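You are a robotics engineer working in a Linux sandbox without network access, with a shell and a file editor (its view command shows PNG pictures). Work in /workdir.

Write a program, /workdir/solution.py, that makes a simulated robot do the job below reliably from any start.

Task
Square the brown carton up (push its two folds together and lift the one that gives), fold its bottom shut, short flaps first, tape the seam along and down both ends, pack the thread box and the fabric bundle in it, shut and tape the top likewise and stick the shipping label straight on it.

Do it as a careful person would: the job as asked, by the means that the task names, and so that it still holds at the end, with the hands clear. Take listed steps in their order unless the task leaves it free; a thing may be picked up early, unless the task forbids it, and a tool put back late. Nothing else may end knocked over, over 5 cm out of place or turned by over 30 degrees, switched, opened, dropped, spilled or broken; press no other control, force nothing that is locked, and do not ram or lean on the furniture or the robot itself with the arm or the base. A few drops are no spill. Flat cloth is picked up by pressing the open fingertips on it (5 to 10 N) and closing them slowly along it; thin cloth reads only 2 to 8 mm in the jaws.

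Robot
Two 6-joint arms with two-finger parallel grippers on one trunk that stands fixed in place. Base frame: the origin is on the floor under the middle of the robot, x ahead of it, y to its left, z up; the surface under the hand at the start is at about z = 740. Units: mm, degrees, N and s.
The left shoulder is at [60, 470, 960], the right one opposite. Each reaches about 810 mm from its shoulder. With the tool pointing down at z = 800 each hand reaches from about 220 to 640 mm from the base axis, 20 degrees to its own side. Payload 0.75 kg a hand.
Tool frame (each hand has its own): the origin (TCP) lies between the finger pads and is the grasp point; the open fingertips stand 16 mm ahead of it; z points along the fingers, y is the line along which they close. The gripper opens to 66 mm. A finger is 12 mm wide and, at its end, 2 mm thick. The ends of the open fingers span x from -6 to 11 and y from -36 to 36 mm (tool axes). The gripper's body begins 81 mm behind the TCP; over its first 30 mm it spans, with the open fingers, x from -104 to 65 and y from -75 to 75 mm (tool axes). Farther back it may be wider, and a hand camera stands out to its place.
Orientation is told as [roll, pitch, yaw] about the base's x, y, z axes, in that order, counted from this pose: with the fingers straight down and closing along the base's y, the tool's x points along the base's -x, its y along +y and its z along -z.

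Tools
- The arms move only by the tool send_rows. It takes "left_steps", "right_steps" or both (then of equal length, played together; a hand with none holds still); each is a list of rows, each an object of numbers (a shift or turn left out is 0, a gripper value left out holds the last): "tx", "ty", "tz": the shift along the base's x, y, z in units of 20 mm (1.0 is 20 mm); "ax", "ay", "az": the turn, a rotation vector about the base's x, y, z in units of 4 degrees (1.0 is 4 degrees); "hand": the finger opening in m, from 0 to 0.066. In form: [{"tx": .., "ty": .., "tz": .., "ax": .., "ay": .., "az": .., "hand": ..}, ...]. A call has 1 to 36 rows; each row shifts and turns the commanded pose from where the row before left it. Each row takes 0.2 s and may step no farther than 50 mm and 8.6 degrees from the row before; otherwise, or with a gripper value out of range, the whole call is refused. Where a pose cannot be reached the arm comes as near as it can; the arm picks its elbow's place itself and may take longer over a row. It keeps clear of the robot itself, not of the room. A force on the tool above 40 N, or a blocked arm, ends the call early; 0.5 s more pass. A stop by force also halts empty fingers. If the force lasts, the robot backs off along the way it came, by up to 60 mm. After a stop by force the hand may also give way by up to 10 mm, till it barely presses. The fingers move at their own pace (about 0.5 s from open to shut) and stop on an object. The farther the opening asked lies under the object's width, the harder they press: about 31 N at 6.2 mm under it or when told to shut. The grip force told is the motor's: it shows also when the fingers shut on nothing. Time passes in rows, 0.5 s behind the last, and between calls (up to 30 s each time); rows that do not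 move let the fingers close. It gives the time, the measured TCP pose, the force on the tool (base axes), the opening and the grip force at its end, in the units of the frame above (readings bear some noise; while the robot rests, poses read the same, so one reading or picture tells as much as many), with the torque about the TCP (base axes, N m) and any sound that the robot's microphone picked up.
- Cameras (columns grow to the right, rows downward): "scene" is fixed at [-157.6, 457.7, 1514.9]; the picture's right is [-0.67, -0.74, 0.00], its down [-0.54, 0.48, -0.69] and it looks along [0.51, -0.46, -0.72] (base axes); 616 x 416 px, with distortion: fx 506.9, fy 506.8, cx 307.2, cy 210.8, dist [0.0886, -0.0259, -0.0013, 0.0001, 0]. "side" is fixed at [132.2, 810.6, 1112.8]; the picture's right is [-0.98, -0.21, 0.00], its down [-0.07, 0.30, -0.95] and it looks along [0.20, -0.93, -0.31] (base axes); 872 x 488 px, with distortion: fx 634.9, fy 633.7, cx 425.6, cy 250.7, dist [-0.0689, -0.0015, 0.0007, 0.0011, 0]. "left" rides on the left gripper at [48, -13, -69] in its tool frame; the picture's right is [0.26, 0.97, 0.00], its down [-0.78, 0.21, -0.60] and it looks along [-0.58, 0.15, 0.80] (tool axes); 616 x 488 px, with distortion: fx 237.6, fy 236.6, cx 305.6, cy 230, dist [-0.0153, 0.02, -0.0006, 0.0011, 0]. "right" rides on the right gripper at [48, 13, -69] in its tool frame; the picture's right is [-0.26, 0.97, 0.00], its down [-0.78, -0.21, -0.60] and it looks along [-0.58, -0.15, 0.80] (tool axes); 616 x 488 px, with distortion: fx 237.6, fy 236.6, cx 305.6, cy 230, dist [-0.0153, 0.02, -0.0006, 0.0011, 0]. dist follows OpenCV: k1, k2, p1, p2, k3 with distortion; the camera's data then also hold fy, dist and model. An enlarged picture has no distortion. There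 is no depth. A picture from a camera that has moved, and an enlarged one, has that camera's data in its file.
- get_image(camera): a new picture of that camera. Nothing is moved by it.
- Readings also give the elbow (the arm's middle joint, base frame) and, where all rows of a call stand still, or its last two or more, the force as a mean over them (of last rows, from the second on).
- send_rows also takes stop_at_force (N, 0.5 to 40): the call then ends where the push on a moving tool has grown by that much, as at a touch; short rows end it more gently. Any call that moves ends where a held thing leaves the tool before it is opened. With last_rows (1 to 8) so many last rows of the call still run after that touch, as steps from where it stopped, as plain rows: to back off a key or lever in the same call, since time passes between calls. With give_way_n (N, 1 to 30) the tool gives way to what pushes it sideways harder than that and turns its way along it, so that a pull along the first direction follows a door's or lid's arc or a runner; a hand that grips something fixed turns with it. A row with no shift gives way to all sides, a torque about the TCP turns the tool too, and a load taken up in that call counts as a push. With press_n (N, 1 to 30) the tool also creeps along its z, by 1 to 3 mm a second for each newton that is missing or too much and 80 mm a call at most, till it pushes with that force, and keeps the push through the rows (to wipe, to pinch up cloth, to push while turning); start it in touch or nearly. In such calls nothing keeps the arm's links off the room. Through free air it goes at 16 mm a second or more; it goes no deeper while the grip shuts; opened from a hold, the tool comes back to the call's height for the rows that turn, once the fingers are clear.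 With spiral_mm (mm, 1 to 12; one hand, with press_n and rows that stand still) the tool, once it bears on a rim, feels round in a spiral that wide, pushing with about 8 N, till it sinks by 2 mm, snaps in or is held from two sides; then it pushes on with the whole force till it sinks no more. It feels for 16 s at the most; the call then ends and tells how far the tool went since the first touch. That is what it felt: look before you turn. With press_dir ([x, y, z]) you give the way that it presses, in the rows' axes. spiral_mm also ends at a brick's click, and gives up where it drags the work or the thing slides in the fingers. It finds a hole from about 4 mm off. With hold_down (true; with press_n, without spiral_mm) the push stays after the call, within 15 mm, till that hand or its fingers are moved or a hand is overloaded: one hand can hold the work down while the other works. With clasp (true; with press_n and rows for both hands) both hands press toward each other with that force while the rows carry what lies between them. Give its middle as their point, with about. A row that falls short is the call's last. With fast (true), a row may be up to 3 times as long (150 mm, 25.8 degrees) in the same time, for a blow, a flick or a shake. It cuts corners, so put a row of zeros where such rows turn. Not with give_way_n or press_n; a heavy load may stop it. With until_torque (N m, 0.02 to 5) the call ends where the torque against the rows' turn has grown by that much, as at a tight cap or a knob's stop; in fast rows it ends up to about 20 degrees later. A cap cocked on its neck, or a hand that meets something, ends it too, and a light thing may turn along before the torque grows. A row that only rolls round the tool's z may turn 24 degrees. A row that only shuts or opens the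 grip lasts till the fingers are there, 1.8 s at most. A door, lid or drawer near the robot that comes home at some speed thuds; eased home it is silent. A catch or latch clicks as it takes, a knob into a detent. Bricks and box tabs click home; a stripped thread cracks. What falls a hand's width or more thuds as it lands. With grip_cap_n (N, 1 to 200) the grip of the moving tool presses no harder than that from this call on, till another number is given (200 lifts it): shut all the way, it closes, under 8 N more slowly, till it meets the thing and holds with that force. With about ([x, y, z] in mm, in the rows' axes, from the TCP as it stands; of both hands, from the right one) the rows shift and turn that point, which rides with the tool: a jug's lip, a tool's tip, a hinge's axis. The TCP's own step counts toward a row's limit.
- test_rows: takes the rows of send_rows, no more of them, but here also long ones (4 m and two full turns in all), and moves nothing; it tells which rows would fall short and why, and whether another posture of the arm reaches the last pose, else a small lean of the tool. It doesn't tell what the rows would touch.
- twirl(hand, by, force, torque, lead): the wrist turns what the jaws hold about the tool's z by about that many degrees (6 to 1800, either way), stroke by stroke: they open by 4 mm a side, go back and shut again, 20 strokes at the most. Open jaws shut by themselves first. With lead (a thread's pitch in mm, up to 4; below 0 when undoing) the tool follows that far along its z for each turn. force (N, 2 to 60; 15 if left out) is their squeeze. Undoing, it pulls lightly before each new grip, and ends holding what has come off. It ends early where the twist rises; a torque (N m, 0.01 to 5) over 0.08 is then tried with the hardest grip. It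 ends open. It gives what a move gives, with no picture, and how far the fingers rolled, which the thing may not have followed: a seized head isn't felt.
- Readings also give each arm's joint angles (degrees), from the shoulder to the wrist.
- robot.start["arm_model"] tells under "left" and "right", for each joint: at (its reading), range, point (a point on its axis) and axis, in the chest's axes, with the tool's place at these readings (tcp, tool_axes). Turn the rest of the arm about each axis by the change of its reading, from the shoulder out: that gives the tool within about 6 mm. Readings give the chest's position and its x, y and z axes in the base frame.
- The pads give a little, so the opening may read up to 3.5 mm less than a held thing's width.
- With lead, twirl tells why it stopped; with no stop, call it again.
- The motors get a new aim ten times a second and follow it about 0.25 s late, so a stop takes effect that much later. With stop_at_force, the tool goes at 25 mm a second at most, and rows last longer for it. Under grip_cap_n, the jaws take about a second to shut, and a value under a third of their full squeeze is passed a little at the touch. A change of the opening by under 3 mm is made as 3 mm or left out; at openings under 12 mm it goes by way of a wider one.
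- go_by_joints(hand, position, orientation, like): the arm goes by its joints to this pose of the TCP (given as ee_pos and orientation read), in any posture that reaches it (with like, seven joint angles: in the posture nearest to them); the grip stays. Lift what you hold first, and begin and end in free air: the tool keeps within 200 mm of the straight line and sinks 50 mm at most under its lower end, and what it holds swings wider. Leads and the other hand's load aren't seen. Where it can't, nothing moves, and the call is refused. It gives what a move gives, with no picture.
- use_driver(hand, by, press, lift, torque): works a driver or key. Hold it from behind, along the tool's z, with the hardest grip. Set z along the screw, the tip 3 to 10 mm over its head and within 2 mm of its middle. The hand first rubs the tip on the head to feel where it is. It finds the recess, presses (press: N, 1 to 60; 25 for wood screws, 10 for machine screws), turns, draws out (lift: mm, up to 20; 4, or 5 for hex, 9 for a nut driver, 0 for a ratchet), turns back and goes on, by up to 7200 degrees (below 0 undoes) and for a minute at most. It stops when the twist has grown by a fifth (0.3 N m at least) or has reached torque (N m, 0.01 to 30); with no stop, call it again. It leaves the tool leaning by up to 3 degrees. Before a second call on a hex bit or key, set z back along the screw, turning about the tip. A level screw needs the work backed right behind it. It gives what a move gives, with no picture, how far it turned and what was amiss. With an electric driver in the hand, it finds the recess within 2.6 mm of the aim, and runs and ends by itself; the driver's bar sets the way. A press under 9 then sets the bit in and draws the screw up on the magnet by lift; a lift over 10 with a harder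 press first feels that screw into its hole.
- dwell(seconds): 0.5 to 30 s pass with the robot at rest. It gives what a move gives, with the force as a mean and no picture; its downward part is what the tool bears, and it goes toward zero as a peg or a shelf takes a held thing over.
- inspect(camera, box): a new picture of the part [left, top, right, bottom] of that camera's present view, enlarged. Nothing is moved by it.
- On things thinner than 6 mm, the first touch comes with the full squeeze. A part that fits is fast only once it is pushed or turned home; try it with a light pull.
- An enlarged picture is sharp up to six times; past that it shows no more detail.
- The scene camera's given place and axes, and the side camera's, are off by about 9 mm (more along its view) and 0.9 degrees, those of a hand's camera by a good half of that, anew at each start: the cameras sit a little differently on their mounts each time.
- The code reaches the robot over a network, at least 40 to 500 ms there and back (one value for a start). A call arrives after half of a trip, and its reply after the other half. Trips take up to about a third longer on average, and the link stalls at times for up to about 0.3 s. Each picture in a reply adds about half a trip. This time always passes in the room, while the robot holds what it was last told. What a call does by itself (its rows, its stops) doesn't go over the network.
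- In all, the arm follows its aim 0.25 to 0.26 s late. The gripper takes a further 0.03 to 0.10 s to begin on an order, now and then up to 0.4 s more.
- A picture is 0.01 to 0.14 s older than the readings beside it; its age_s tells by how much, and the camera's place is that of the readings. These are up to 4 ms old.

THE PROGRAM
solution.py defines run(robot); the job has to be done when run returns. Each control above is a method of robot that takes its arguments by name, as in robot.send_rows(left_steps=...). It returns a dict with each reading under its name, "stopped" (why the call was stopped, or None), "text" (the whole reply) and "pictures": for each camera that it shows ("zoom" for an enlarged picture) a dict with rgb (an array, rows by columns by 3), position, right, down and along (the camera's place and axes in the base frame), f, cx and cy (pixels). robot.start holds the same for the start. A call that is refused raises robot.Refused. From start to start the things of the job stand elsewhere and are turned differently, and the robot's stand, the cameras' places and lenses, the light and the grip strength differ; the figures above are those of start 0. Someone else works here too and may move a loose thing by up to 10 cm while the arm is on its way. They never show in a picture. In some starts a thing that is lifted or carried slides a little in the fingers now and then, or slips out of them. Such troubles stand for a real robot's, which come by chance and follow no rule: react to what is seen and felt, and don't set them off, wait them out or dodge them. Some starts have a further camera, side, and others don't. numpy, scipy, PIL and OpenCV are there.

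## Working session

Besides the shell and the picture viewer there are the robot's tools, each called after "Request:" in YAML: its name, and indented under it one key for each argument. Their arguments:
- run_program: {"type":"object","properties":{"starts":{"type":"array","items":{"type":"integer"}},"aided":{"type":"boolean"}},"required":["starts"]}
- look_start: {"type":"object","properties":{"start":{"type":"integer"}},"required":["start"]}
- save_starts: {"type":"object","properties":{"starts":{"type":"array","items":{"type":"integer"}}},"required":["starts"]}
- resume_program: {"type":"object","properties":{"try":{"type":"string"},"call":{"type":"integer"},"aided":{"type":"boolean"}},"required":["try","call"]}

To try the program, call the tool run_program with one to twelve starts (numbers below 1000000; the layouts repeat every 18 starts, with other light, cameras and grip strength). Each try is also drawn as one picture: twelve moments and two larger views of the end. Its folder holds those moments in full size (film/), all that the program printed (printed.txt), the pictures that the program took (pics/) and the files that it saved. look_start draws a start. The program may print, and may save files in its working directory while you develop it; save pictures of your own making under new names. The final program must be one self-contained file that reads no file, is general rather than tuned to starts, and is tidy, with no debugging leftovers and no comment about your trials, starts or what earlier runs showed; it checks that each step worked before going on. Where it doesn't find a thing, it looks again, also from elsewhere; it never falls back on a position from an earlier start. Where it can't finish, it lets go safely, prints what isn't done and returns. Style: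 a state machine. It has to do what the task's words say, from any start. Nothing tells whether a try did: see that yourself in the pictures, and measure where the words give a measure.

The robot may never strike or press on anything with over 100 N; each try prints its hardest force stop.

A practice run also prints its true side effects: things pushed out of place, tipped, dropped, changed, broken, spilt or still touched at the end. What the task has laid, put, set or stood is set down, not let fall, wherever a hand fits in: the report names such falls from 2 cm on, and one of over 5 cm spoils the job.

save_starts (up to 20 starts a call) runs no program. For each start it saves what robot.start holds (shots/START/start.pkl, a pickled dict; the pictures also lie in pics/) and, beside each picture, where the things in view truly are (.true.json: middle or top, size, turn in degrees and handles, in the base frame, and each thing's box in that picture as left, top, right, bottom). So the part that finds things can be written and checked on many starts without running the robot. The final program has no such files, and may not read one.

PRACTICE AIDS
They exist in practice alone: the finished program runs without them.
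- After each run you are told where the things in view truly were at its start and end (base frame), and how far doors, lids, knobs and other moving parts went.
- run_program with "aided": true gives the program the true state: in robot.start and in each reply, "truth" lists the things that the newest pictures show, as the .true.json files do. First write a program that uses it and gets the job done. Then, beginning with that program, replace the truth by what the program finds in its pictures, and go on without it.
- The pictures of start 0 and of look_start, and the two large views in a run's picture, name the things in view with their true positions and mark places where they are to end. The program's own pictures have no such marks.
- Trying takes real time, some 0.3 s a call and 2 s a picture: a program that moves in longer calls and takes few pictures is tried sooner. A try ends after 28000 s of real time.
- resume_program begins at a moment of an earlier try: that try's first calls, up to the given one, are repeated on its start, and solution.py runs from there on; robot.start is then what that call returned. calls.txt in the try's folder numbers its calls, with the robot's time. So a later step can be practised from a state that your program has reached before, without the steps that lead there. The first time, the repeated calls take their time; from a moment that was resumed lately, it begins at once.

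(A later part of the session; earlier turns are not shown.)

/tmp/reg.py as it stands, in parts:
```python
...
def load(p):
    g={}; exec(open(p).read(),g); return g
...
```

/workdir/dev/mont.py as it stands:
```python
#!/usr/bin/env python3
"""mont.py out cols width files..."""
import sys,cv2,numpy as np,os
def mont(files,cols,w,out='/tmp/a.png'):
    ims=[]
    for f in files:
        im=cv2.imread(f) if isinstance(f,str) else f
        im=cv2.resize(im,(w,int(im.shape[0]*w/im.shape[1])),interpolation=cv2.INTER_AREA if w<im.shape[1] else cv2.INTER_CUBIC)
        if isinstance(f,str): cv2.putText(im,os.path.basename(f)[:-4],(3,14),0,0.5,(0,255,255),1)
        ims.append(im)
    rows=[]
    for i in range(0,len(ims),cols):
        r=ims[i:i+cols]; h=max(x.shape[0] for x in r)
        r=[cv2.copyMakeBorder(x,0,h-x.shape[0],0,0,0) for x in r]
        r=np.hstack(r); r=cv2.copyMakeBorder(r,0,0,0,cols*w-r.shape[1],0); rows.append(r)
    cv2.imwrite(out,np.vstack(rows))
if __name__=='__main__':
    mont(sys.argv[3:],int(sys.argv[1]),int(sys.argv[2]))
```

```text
truly, at the end (base frame, mm): brown carton middle [404.0, -120.0, 792.0], turned 161.0 degrees; thread box middle [408.0, -89.0, 769.0], turned -18.0 degrees; brown carton inside top [429.0, -47.0, 748.0], turned 161.0 degrees; fabric bundle middle [440.0, -7.0, 766.0], turned -20.0 degrees; shipping label middle [441.0, -22.0, 845.0], turned -110.0 degrees; brown carton right top flap middle [366.0, -27.0, 839.0], turned to 90.0 degrees (shut 90.0, open 0.0); brown carton front top flap middle [417.0, -84.0, 843.0], turned to 90.1 degrees (shut 90.0, open 0.0); brown carton back top flap middle [446.0, -12.0, 843.0], turned to 90.3 degrees (shut 90.0, open 0.0); brown carton right wall middle [330.0, -13.0,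 792.0], turned to 91.7 degrees (shut 90.0, open 0.0); brown carton left top flap middle [497.0, -69.0, 839.0], turned to 90.0 degrees (shut 90.0, open 0.0); brown carton back wall middle [459.0, 24.0, 792.0], turned to 88.3 degrees (shut 90.0, open 0.0); brown carton right bottom flap middle [366.0, -27.0, 745.0], turned to 89.7 degrees (shut 90.0, open 0.0); brown carton front bottom flap middle [417.0, -84.0, 742.0], turned to 90.0 degrees (shut 90.0, open 0.0); brown carton left wall middle [532.0, -83.0, 792.0], turned to 91.7 degrees (shut 90.0, open 0.0); brown carton back bottom flap middle [446.0, -12.0, 742.0], turned to 90.0 degrees (shut 90.0, open 0.0)
truly, parts that move: brown carton left bottom flap turns from 90 (shut) to 0 (open) degrees: 0 at the start, -18.3 to 136.4 on the way, 89.7 at the end; brown carton front bottom flap turns from 90 (shut) to 0 (open) degrees: 0 at the start, -70.7 to 90.3 on the way, 90 at the end; brown carton back bottom flap turns from 90 (shut) to 0 (open) degrees: 0 at the start, -48.5 to 90.3 on the way, 90 at the end; brown carton right bottom flap turns from 90 (shut) to 0 (open) degrees: -0 at the start, -17.1 to 132.2 on the way, 89.7 at the end; brown carton left wall turns from 90 (shut) to 0 (open) degrees: 2 at the start, 2 to 135 on the way, 91.7 at the end; brown carton back wall turns from 90 (shut) to 0 (open) degrees: 178 at the start, 45 to 178 on the way, 88.3 at the end; brown carton right wall turns from 90 (shut) to 0 (open) degrees: 2 at the start, 2 to 135 on the way, 91.7 at the end; brown carton left top flap turns from 90 (shut) to 0 (open) degrees: 0 at the start, 0 to 118 on the way, 90 at the end
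pack: missed the thread box
Done.

start 275: the program ran to its end; ended at 942 s after 456 calls; force stops 0; side effects: none; picture: runs/108_start275/film.png
truly, at the start (base frame, mm): brown carton middle [397.0, 39.0, 742.0], turned -74.0 degrees; thread box middle [403.0, 295.0, 762.0], turned -28.0 degrees; brown carton inside top [354.0, 27.0, 818.0], turned -74.0 degrees; fabric bundle middle [568.0, -511.0, 759.0], turned -1.0 degrees; shipping label middle [677.0, 245.0, 815.0], turned -60.0 degrees; brown carton back bottom flap middle [352.0, -129.0, 751.0], turned to 0.0 degrees (shut 90.0, open 0.0); brown carton right bottom flap middle [363.0, -157.0, 744.0], turned to -0.0 degrees (shut 90.0, open 0.0); brown carton back wall middle [437.0, -106.0, 751.0], turned to 178.0 degrees (shut 90.0, open 0.0); brown carton right wall middle [445.0, -135.0, 744.0], turned to 2.0 degrees (shut 90.0, open 0.0); brown carton front bottom flap middle [311.0, 15.0, 742.0], turned to 0.0 degrees (shut 90.0, open 0.0); brown carton left bottom flap middle [307.0, 45.0, 748.0], turned to 0.0 degrees (shut 90.0, open 0.0); brown carton back top flap middle [523.0, -82.0, 751.0], turned to 0.0 degrees (shut 90.0, open 0.0); brown carton left wall middle [389.0, 68.0, 748.0], turned to 2.0 degrees (shut 90.0, open 0.0); brown carton right top flap middle [527.0, -112.0, 744.0], turned to -0.0 degrees (shut 90.0, open 0.0); brown carton front top flap middle [482.0, 63.0, 742.0], turned to 0.0 degrees (shut 90.0, open 0.0); brown carton left top flap middle [470.0, 91.0, 748.0], turned to 0.0 degrees (shut 90.0, open 0.0)
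truly, at the end (base frame, mm): brown carton middle [430.0, -112.0, 792.0], turned 170.0 degrees; thread box middle [427.0, -81.0, 769.0], turned -9.0 degrees; brown carton inside top [443.0, -37.0, 748.0], turned 170.0 degrees; fabric bundle middle [450.0, 3.0, 766.0], turned -11.0 degrees; shipping label middle [454.0, -8.0, 845.0], turned -100.0 degrees; brown carton right top flap middle [378.0, -26.0, 839.0], turned to 90.0 degrees (shut 90.0, open 0.0); brown carton front top flap middle [437.0, -75.0, 843.0], turned to 90.2 degrees (shut 90.0, open 0.0); brown carton back top flap middle [455.0, 1.0, 843.0], turned to 90.3 degrees (shut 90.0, open 0.0); brown carton right wall middle [340.0, -18.0, 792.0], turned to 91.6 degrees (shut 90.0, open 0.0); brown carton left top flap middle [513.0, -48.0, 839.0], turned to 90.0 degrees (shut 90.0, open 0.0); brown carton back wall middle [461.0, 38.0, 792.0], turned to 88.4 degrees (shut 90.0, open 0.0); brown carton right bottom flap middle [378.0, -26.0, 745.0], turned to 89.7 degrees (shut 90.0, open 0.0); brown carton front bottom flap middle [437.0, -75.0, 742.0], turned to 90.0 degrees (shut 90.0, open 0.0); brown carton left wall middle [551.0, -56.0, 792.0], turned to 91.6 degrees (shut 90.0, open 0.0); brown carton back bottom flap middle [455.0, 1.0, 742.0], turned to 90.0 degrees (shut 90.0, open 0.0)
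truly, parts that move: brown carton back bottom flap turns from 90 (shut) to 0 (open) degrees: 0 at the start, -45.7 to 90.3 on the way, 90 at the end; brown carton right bottom flap turns from 90 (shut) to 0 (open) degrees: -0 at the start, -16.7 to 132.8 on the way, 89.7 at the end; brown carton back wall turns from 90 (shut) to 0 (open) degrees: 178 at the start, 45 to 178 on the way, 88.4 at the end; brown carton right wall turns from 90 (shut) to 0 (open) degrees: 2 at the start, 2 to 135 on the way, 91.6 at the end; brown carton front bottom flap turns from 90 (shut) to 0 (open) degrees: 0 at the start, -70.9 to 90.3 on the way, 90 at the end; brown carton left bottom flap turns from 90 (shut) to 0 (open) degrees: 0 at the start, -19.5 to 137.6 on the way, 89.7 at the end; brown carton back top flap turns from 90 (shut) to 0 (open) degrees: 0 at the start, -46.8 to 90.3 on the way, 90.3 at the end; brown carton left wall turns from 90 (shut) to 0 (open) degrees: 2 at the start, 2 to 135 on the way, 91.6 at the end
Done.

start 276: the program ran to its end; ended at 900 s after 451 calls; force stops 0; side effects: none; picture: runs/108_start276/film.png
truly, at the start (base frame, mm): brown carton middle [474.0, 30.0, 742.0], turned -80.0 degrees; thread box middle [564.0, 232.0, 762.0], turned -7.0 degrees; brown carton inside top [430.0, 22.0, 818.0], turned -80.0 degrees; fabric bundle middle [538.0, -492.0, 759.0], turned 11.0 degrees; shipping label middle [690.0, 297.0, 815.0], turned -93.0 degrees; brown carton back bottom flap middle [413.0, -134.0, 751.0], turned to 0.0 degrees (shut 90.0, open 0.0); brown carton right bottom flap middle [422.0, -162.0, 744.0], turned to -0.0 degrees (shut 90.0, open 0.0); brown carton back wall middle [501.0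, -118.0, 751.0], turned to 178.0 degrees (shut 90.0, open 0.0); brown carton right wall middle [506.0, -148.0, 744.0], turned to 2.0 degrees (shut 90.0, open 0.0); brown carton left bottom flap middle [385.0, 44.0, 748.0], turned to 0.0 degrees (shut 90.0, open 0.0); brown carton front bottom flap middle [387.0, 14.0, 742.0], turned to 0.0 degrees (shut 90.0, open 0.0); brown carton left wall middle [469.0, 59.0, 748.0], turned to 2.0 degrees (shut 90.0, open 0.0); brown carton back top flap middle [588.0, -102.0, 751.0], turned to 0.0 degrees (shut 90.0, open 0.0); brown carton right top flap middle [590.0, -132.0, 744.0], turned to -0.0 degrees (shut 90.0, open 0.0); brown carton left top flap middle [553.0, 74.0, 748.0], turned to 0.0 degrees (shut 90.0, open 0.0); red tape gun middle [554.0, -371.0, 769.0], turned 2.0 degrees
truly, at the end (base frame, mm): brown carton middle [448.0, -105.0, 792.0], turned 173.0 degrees; thread box middle [444.0, -73.0, 769.0], turned -5.0 degrees; brown carton inside top [457.0, -29.0, 748.0], turned 173.0 degrees; fabric bundle middle [460.0, 14.0, 766.0], turned -7.0 degrees; shipping label middle [464.0, 0.0, 845.0], turned -96.0 degrees; brown carton right top flap middle [391.0, -22.0, 839.0], turned to 90.0 degrees (shut 90.0, open 0.0); brown carton front top flap middle [452.0, -67.0, 843.0], turned to 90.2 degrees (shut 90.0, open 0.0); brown carton back top flap middle [467.0, 9.0, 843.0], turned to 90.3 degrees (shut 90.0, open 0.0); brown carton right wall middle [354.0, -16.0, 792.0], turned to 91.7 degrees (shut 90.0, open 0.0); brown carton left top flap middle [528.0, -37.0, 839.0], turned to 90.0 degrees (shut 90.0, open 0.0); brown carton back wall middle [472.0, 47.0, 792.0], turned to 88.3 degrees (shut 90.0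, open 0.0); brown carton right bottom flap middle [391.0, -22.0, 745.0], turned to 89.7 degrees (shut 90.0, open 0.0); brown carton front bottom flap middle [452.0, -67.0, 742.0], turned to 90.0 degrees (shut 90.0, open 0.0); brown carton back bottom flap middle [467.0, 9.0, 742.0], turned to 90.0 degrees (shut 90.0, open 0.0)
truly, parts that move: brown carton back bottom flap turns from 90 (shut) to 0 (open) degrees: 0 at the start, -49.5 to 90.3 on the way, 90 at the end; brown carton right bottom flap turns from 90 (shut) to 0 (open) degrees: -0 at the start, -18 to 135.6 on the way, 89.7 at the end; brown carton back wall turns from 90 (shut) to 0 (open) degrees: 178 at the start, 45 to 178 on the way, 88.3 at the end; brown carton right wall turns from 90 (shut) to 0 (open) degrees: 2 at the start, 2 to 135 on the way, 91.7 at the end; brown carton left bottom flap turns from 90 (shut) to 0 (open) degrees: 0 at the start, -20.7 to 134.8 on the way, 89.7 at the end; brown carton front bottom flap turns from 90 (shut) to 0 (open) degrees: 0 at the start, -70.2 to 90.3 on the way, 90 at the end; brown carton left wall turns from 90 (shut) to 0 (open) degrees: 2 at the start, 2 to 135 on the way, 91.7 at the end; brown carton back top flap turns from 90 (shut) to 0 (open) degrees: 0 at the start, -49.7 to 90.3 on the way, 90.3 at the end
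Done.

start 277: the program ran to its end; ended at 1007 s after 493 calls; force stops 0; side effects: thread box was let fall 2 cm into its place; picture: runs/108_start277/film.png
truly, at the start (base frame, mm): brown carton middle [472.0, 78.0, 742.0], turned -89.0 degrees; thread box middle [398.0, 299.0, 762.0], turned -66.0 degrees; brown carton inside top [427.0, 77.0, 818.0], turned -89.0 degrees; fabric bundle middle [520.0, -457.0, 759.0], turned -173.0 degrees; shipping label middle [639.0, 310.0, 815.0], turned -102.0 degrees; brown carton back bottom flap middle [386.0, -74.0, 751.0], turned to 0.0 degrees (shut 90.0, open 0.0); brown carton left bottom flap middle [386.0, 106.0, 748.0], turned to 0.0 degrees (shut 90.0, open 0.0); brown carton right bottom flap middle [390.0, -104.0, 744.0], turned to -0.0 degrees (shut 90.0, open 0.0); brown carton front bottom flap middle [383.0, 76.0, 742.0], turned to 0.0 degrees (shut 90.0, open 0.0); brown carton left wall middle [471.0, 108.0, 748.0], turned to 2.0 degrees (shut 90.0, open 0.0); brown carton back wall middle [474.0, -72.0, 751.0], turned to 178.0 degrees (shut 90.0, open 0.0); brown carton right wall middle [475.0, -103.0, 744.0], turned to 2.0 degrees (shut 90.0, open 0.0); brown carton left top flap middle [556.0, 109.0, 748.0], turned to 0.0 degrees (shut 90.0, open 0.0); brown carton front top flap middle [561.0, 79.0, 742.0], turned to 0.0 degrees (shut 90.0, open 0.0); brown carton back top flap middle [563.0, -71.0, 751.0], turned to 0.0 degrees (shut 90.0, open 0.0)
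truly, at the end (base frame, mm): brown carton middle [415.0, -102.0, 792.0], turned 166.0 degrees; thread box middle [419.0, -72.0, 769.0], turned -13.0 degrees; brown carton inside top [434.0, -27.0, 748.0], turned 166.0 degrees; fabric bundle middle [441.0, 15.0, 766.0], turned 165.0 degrees; shipping label middle [449.0, 4.0, 845.0], turned -104.0 degrees; brown carton right top flap middle [370.0, -12.0, 839.0], turned to 90.0 degrees (shut 90.0, open 0.0); brown carton front top flap middle [425.0, -65.0, 843.0], turned to 90.1 degrees (shut 90.0, open 0.0); brown carton back top flap middle [448.0, 9.0, 843.0], turned to 90.3 degrees (shut 90.0, open 0.0); brown carton right wall middle [333.0, -1.0, 792.0], turned to 91.7 degrees (shut 90.0, open 0.0); brown carton left top flap middle [503.0, -44.0, 839.0], turned to 90.0 degrees (shut 90.0, open 0.0); brown carton back wall middle [458.0, 46.0, 792.0], turned to 88.3 degrees (shut 90.0, open 0.0); brown carton right bottom flap middle [370.0, -12.0, 745.0], turned to 89.7 degrees (shut 90.0, open 0.0); brown carton front bottom flap middle [425.0, -65.0, 742.0], turned to 90.0 degrees (shut 90.0, open 0.0); brown carton left wall middle [540.0, -54.0, 792.0], turned to 91.7 degrees (shut 90.0, open 0.0); brown carton back bottom flap middle [448.0, 9.0, 742.0], turned to 90.0 degrees (shut 90.0, open 0.0)
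truly, parts that move: brown carton back bottom flap turns from 90 (shut) to 0 (open) degrees: 0 at the start, -47.6 to 90.3 on the way, 90 at the end; brown carton left bottom flap turns from 90 (shut) to 0 (open) degrees: 0 at the start, -18.8 to 131.1 on the way, 89.7 at the end; brown carton right bottom flap turns from 90 (shut) to 0 (open) degrees: -0 at the start, -17.6 to 133.6 on the way, 89.7 at the end; brown carton front bottom flap turns from 90 (shut) to 0 (open) degrees: 0 at the start, -71.1 to 90.3 on the way, 90 at the end; brown carton left wall turns from 90 (shut) to 0 (open) degrees: 2 at the start, 2 to 135 on the way, 91.7 at the end; brown carton back wall turns from 90 (shut) to 0 (open) degrees: 178 at the start, 45 to 178 on the way, 88.3 at the end; brown carton right wall turns from 90 (shut) to 0 (open) degrees: 2 at the start, 2 to 135 on the way, 91.7 at the end; brown carton left top flap turns from 90 (shut) to 0 (open) degrees: 0 at the start, 0 to 120 on the way, 90 at the end
Done.
```

```bash
cd /workdir && cp solution.py good_108.py; cat > /tmp/pick.py <<'EOF'
import glob,json,os
for f in sorted(glob.glob('/workdir/runs/108_start266/pics/*left.json')):
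    n=int(os.path.basename(f)[:3]); p=json.load(open(f))['position']
    if n>400 and p[2]<960 and p[1]<60: print(f[:-5]+'.png')
EOF
mkdir -p /tmp/keep; python3 dev/ends.py '108_start2[67][0-57-9]*'; cp /tmp/a.png /tmp/e1.png; python3 dev/ends.py '108_start276'; cp /tmp/a.png /tmp/e2.png; python3 dev/mont.py 3 520 $(python3 /tmp/pick.py | sed -n '1p;2p;5p'); cp /tmp/a.png /tmp/e3.png; python3 - <<'EOF'
import cv2,numpy as np
a,b=cv2.imread('/tmp/e1.png'),cv2.imread('/tmp/e2.png'); print(a.shape,b.shape)
h=b.shape[0]; w=a.shape[1]//3; a[-h:,-w:]=b[:,:w]; cv2.imwrite('/tmp/e1.png',a)
EOF
for s in 271 274; do echo == $s; grep -n -i -B3 -A2 "force\b.*stop\|stopped\|above 40\|blocked" runs/108_start$s/calls.txt | cut -c1-220 | head -24; done; head -3 runs/108_start271/calls.txt | cut -c1-250
```

```text
(924, 1638, 3) (231, 1638, 3)
== 271
== 274
1 2.3 s send_rows
2 3.5 s send_rows
3 3.8 s get_image
```

View /tmp/e1.png

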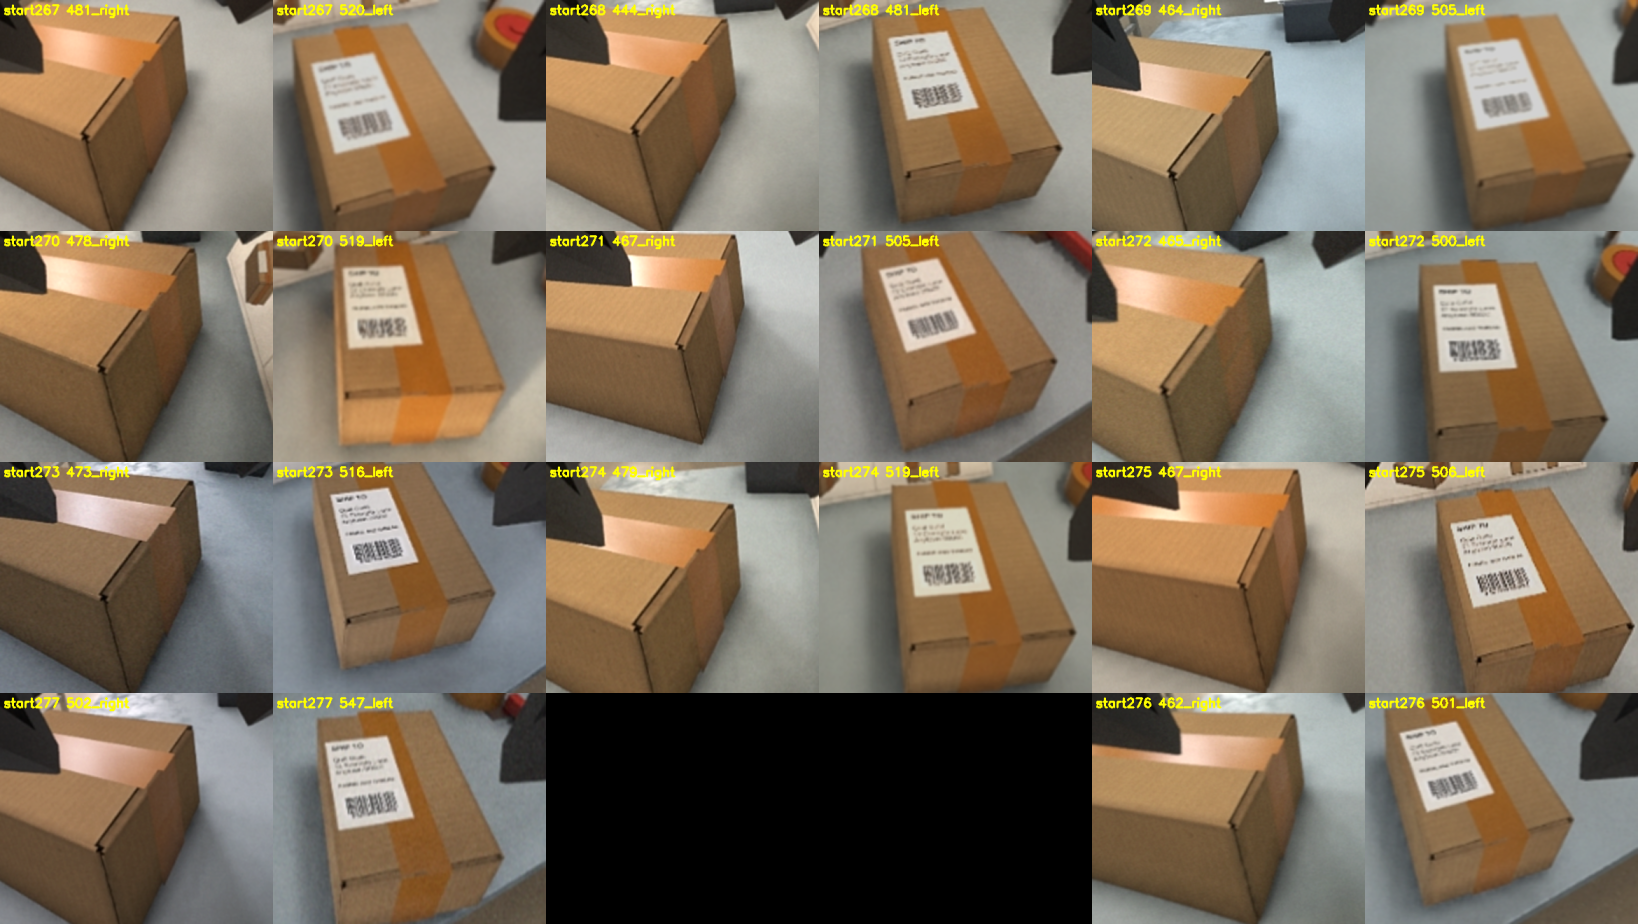

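View /tmp/e3.png

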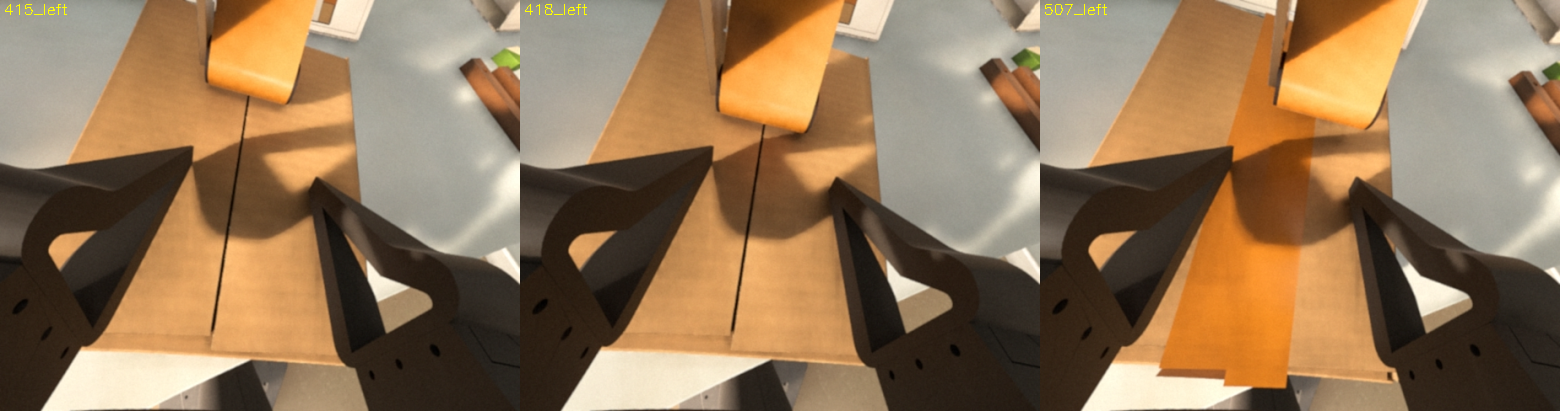

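```bash
cd /workdir && python3 dev/mont.py 4 420 $(ls runs/108_start266/pics/*.png | awk -F/ '{n=substr($4,1,3)+0; if(n>=470 && n<=495) print}' | head -8); cmp solution.py good_108.py && cmp solution.py cand_108.py && echo same
```

```text
same
```

View /tmp/a.png

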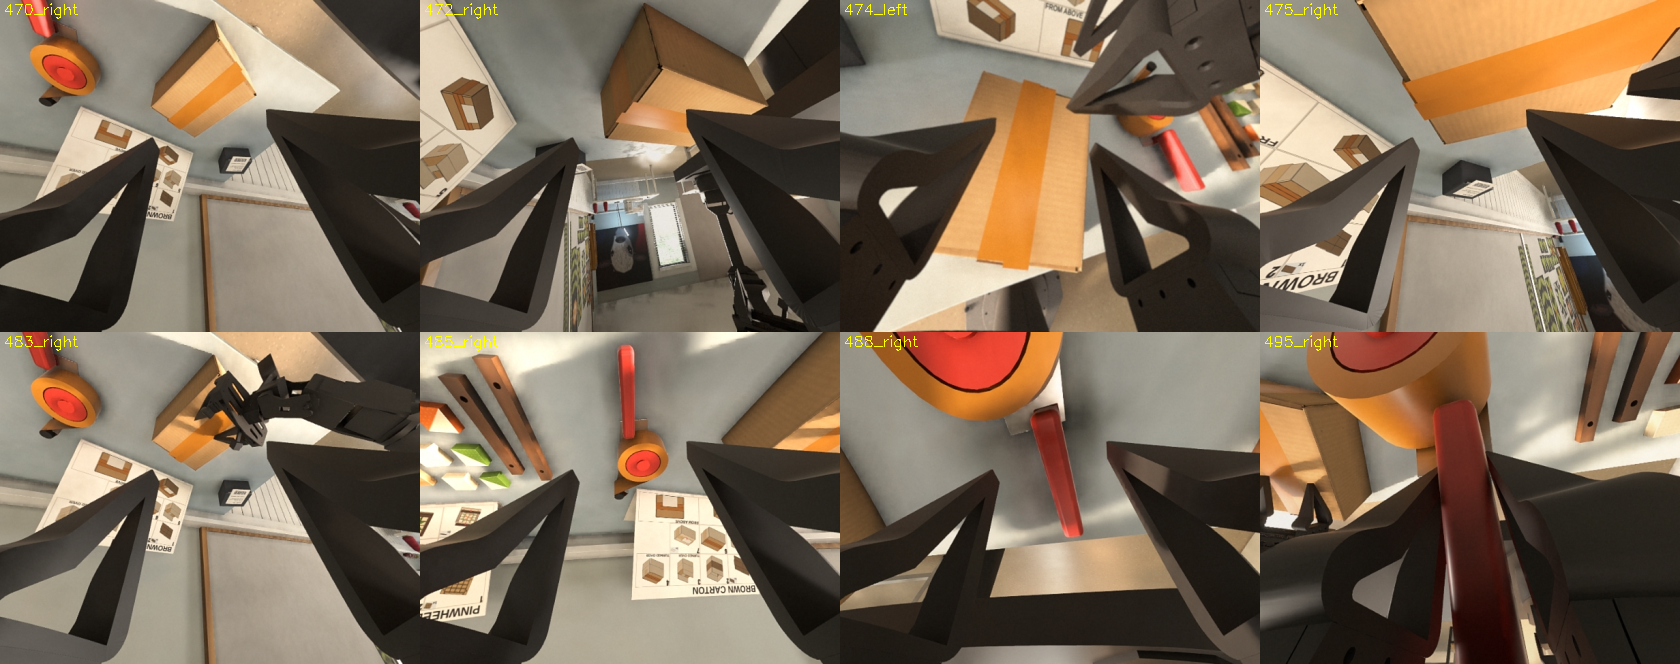

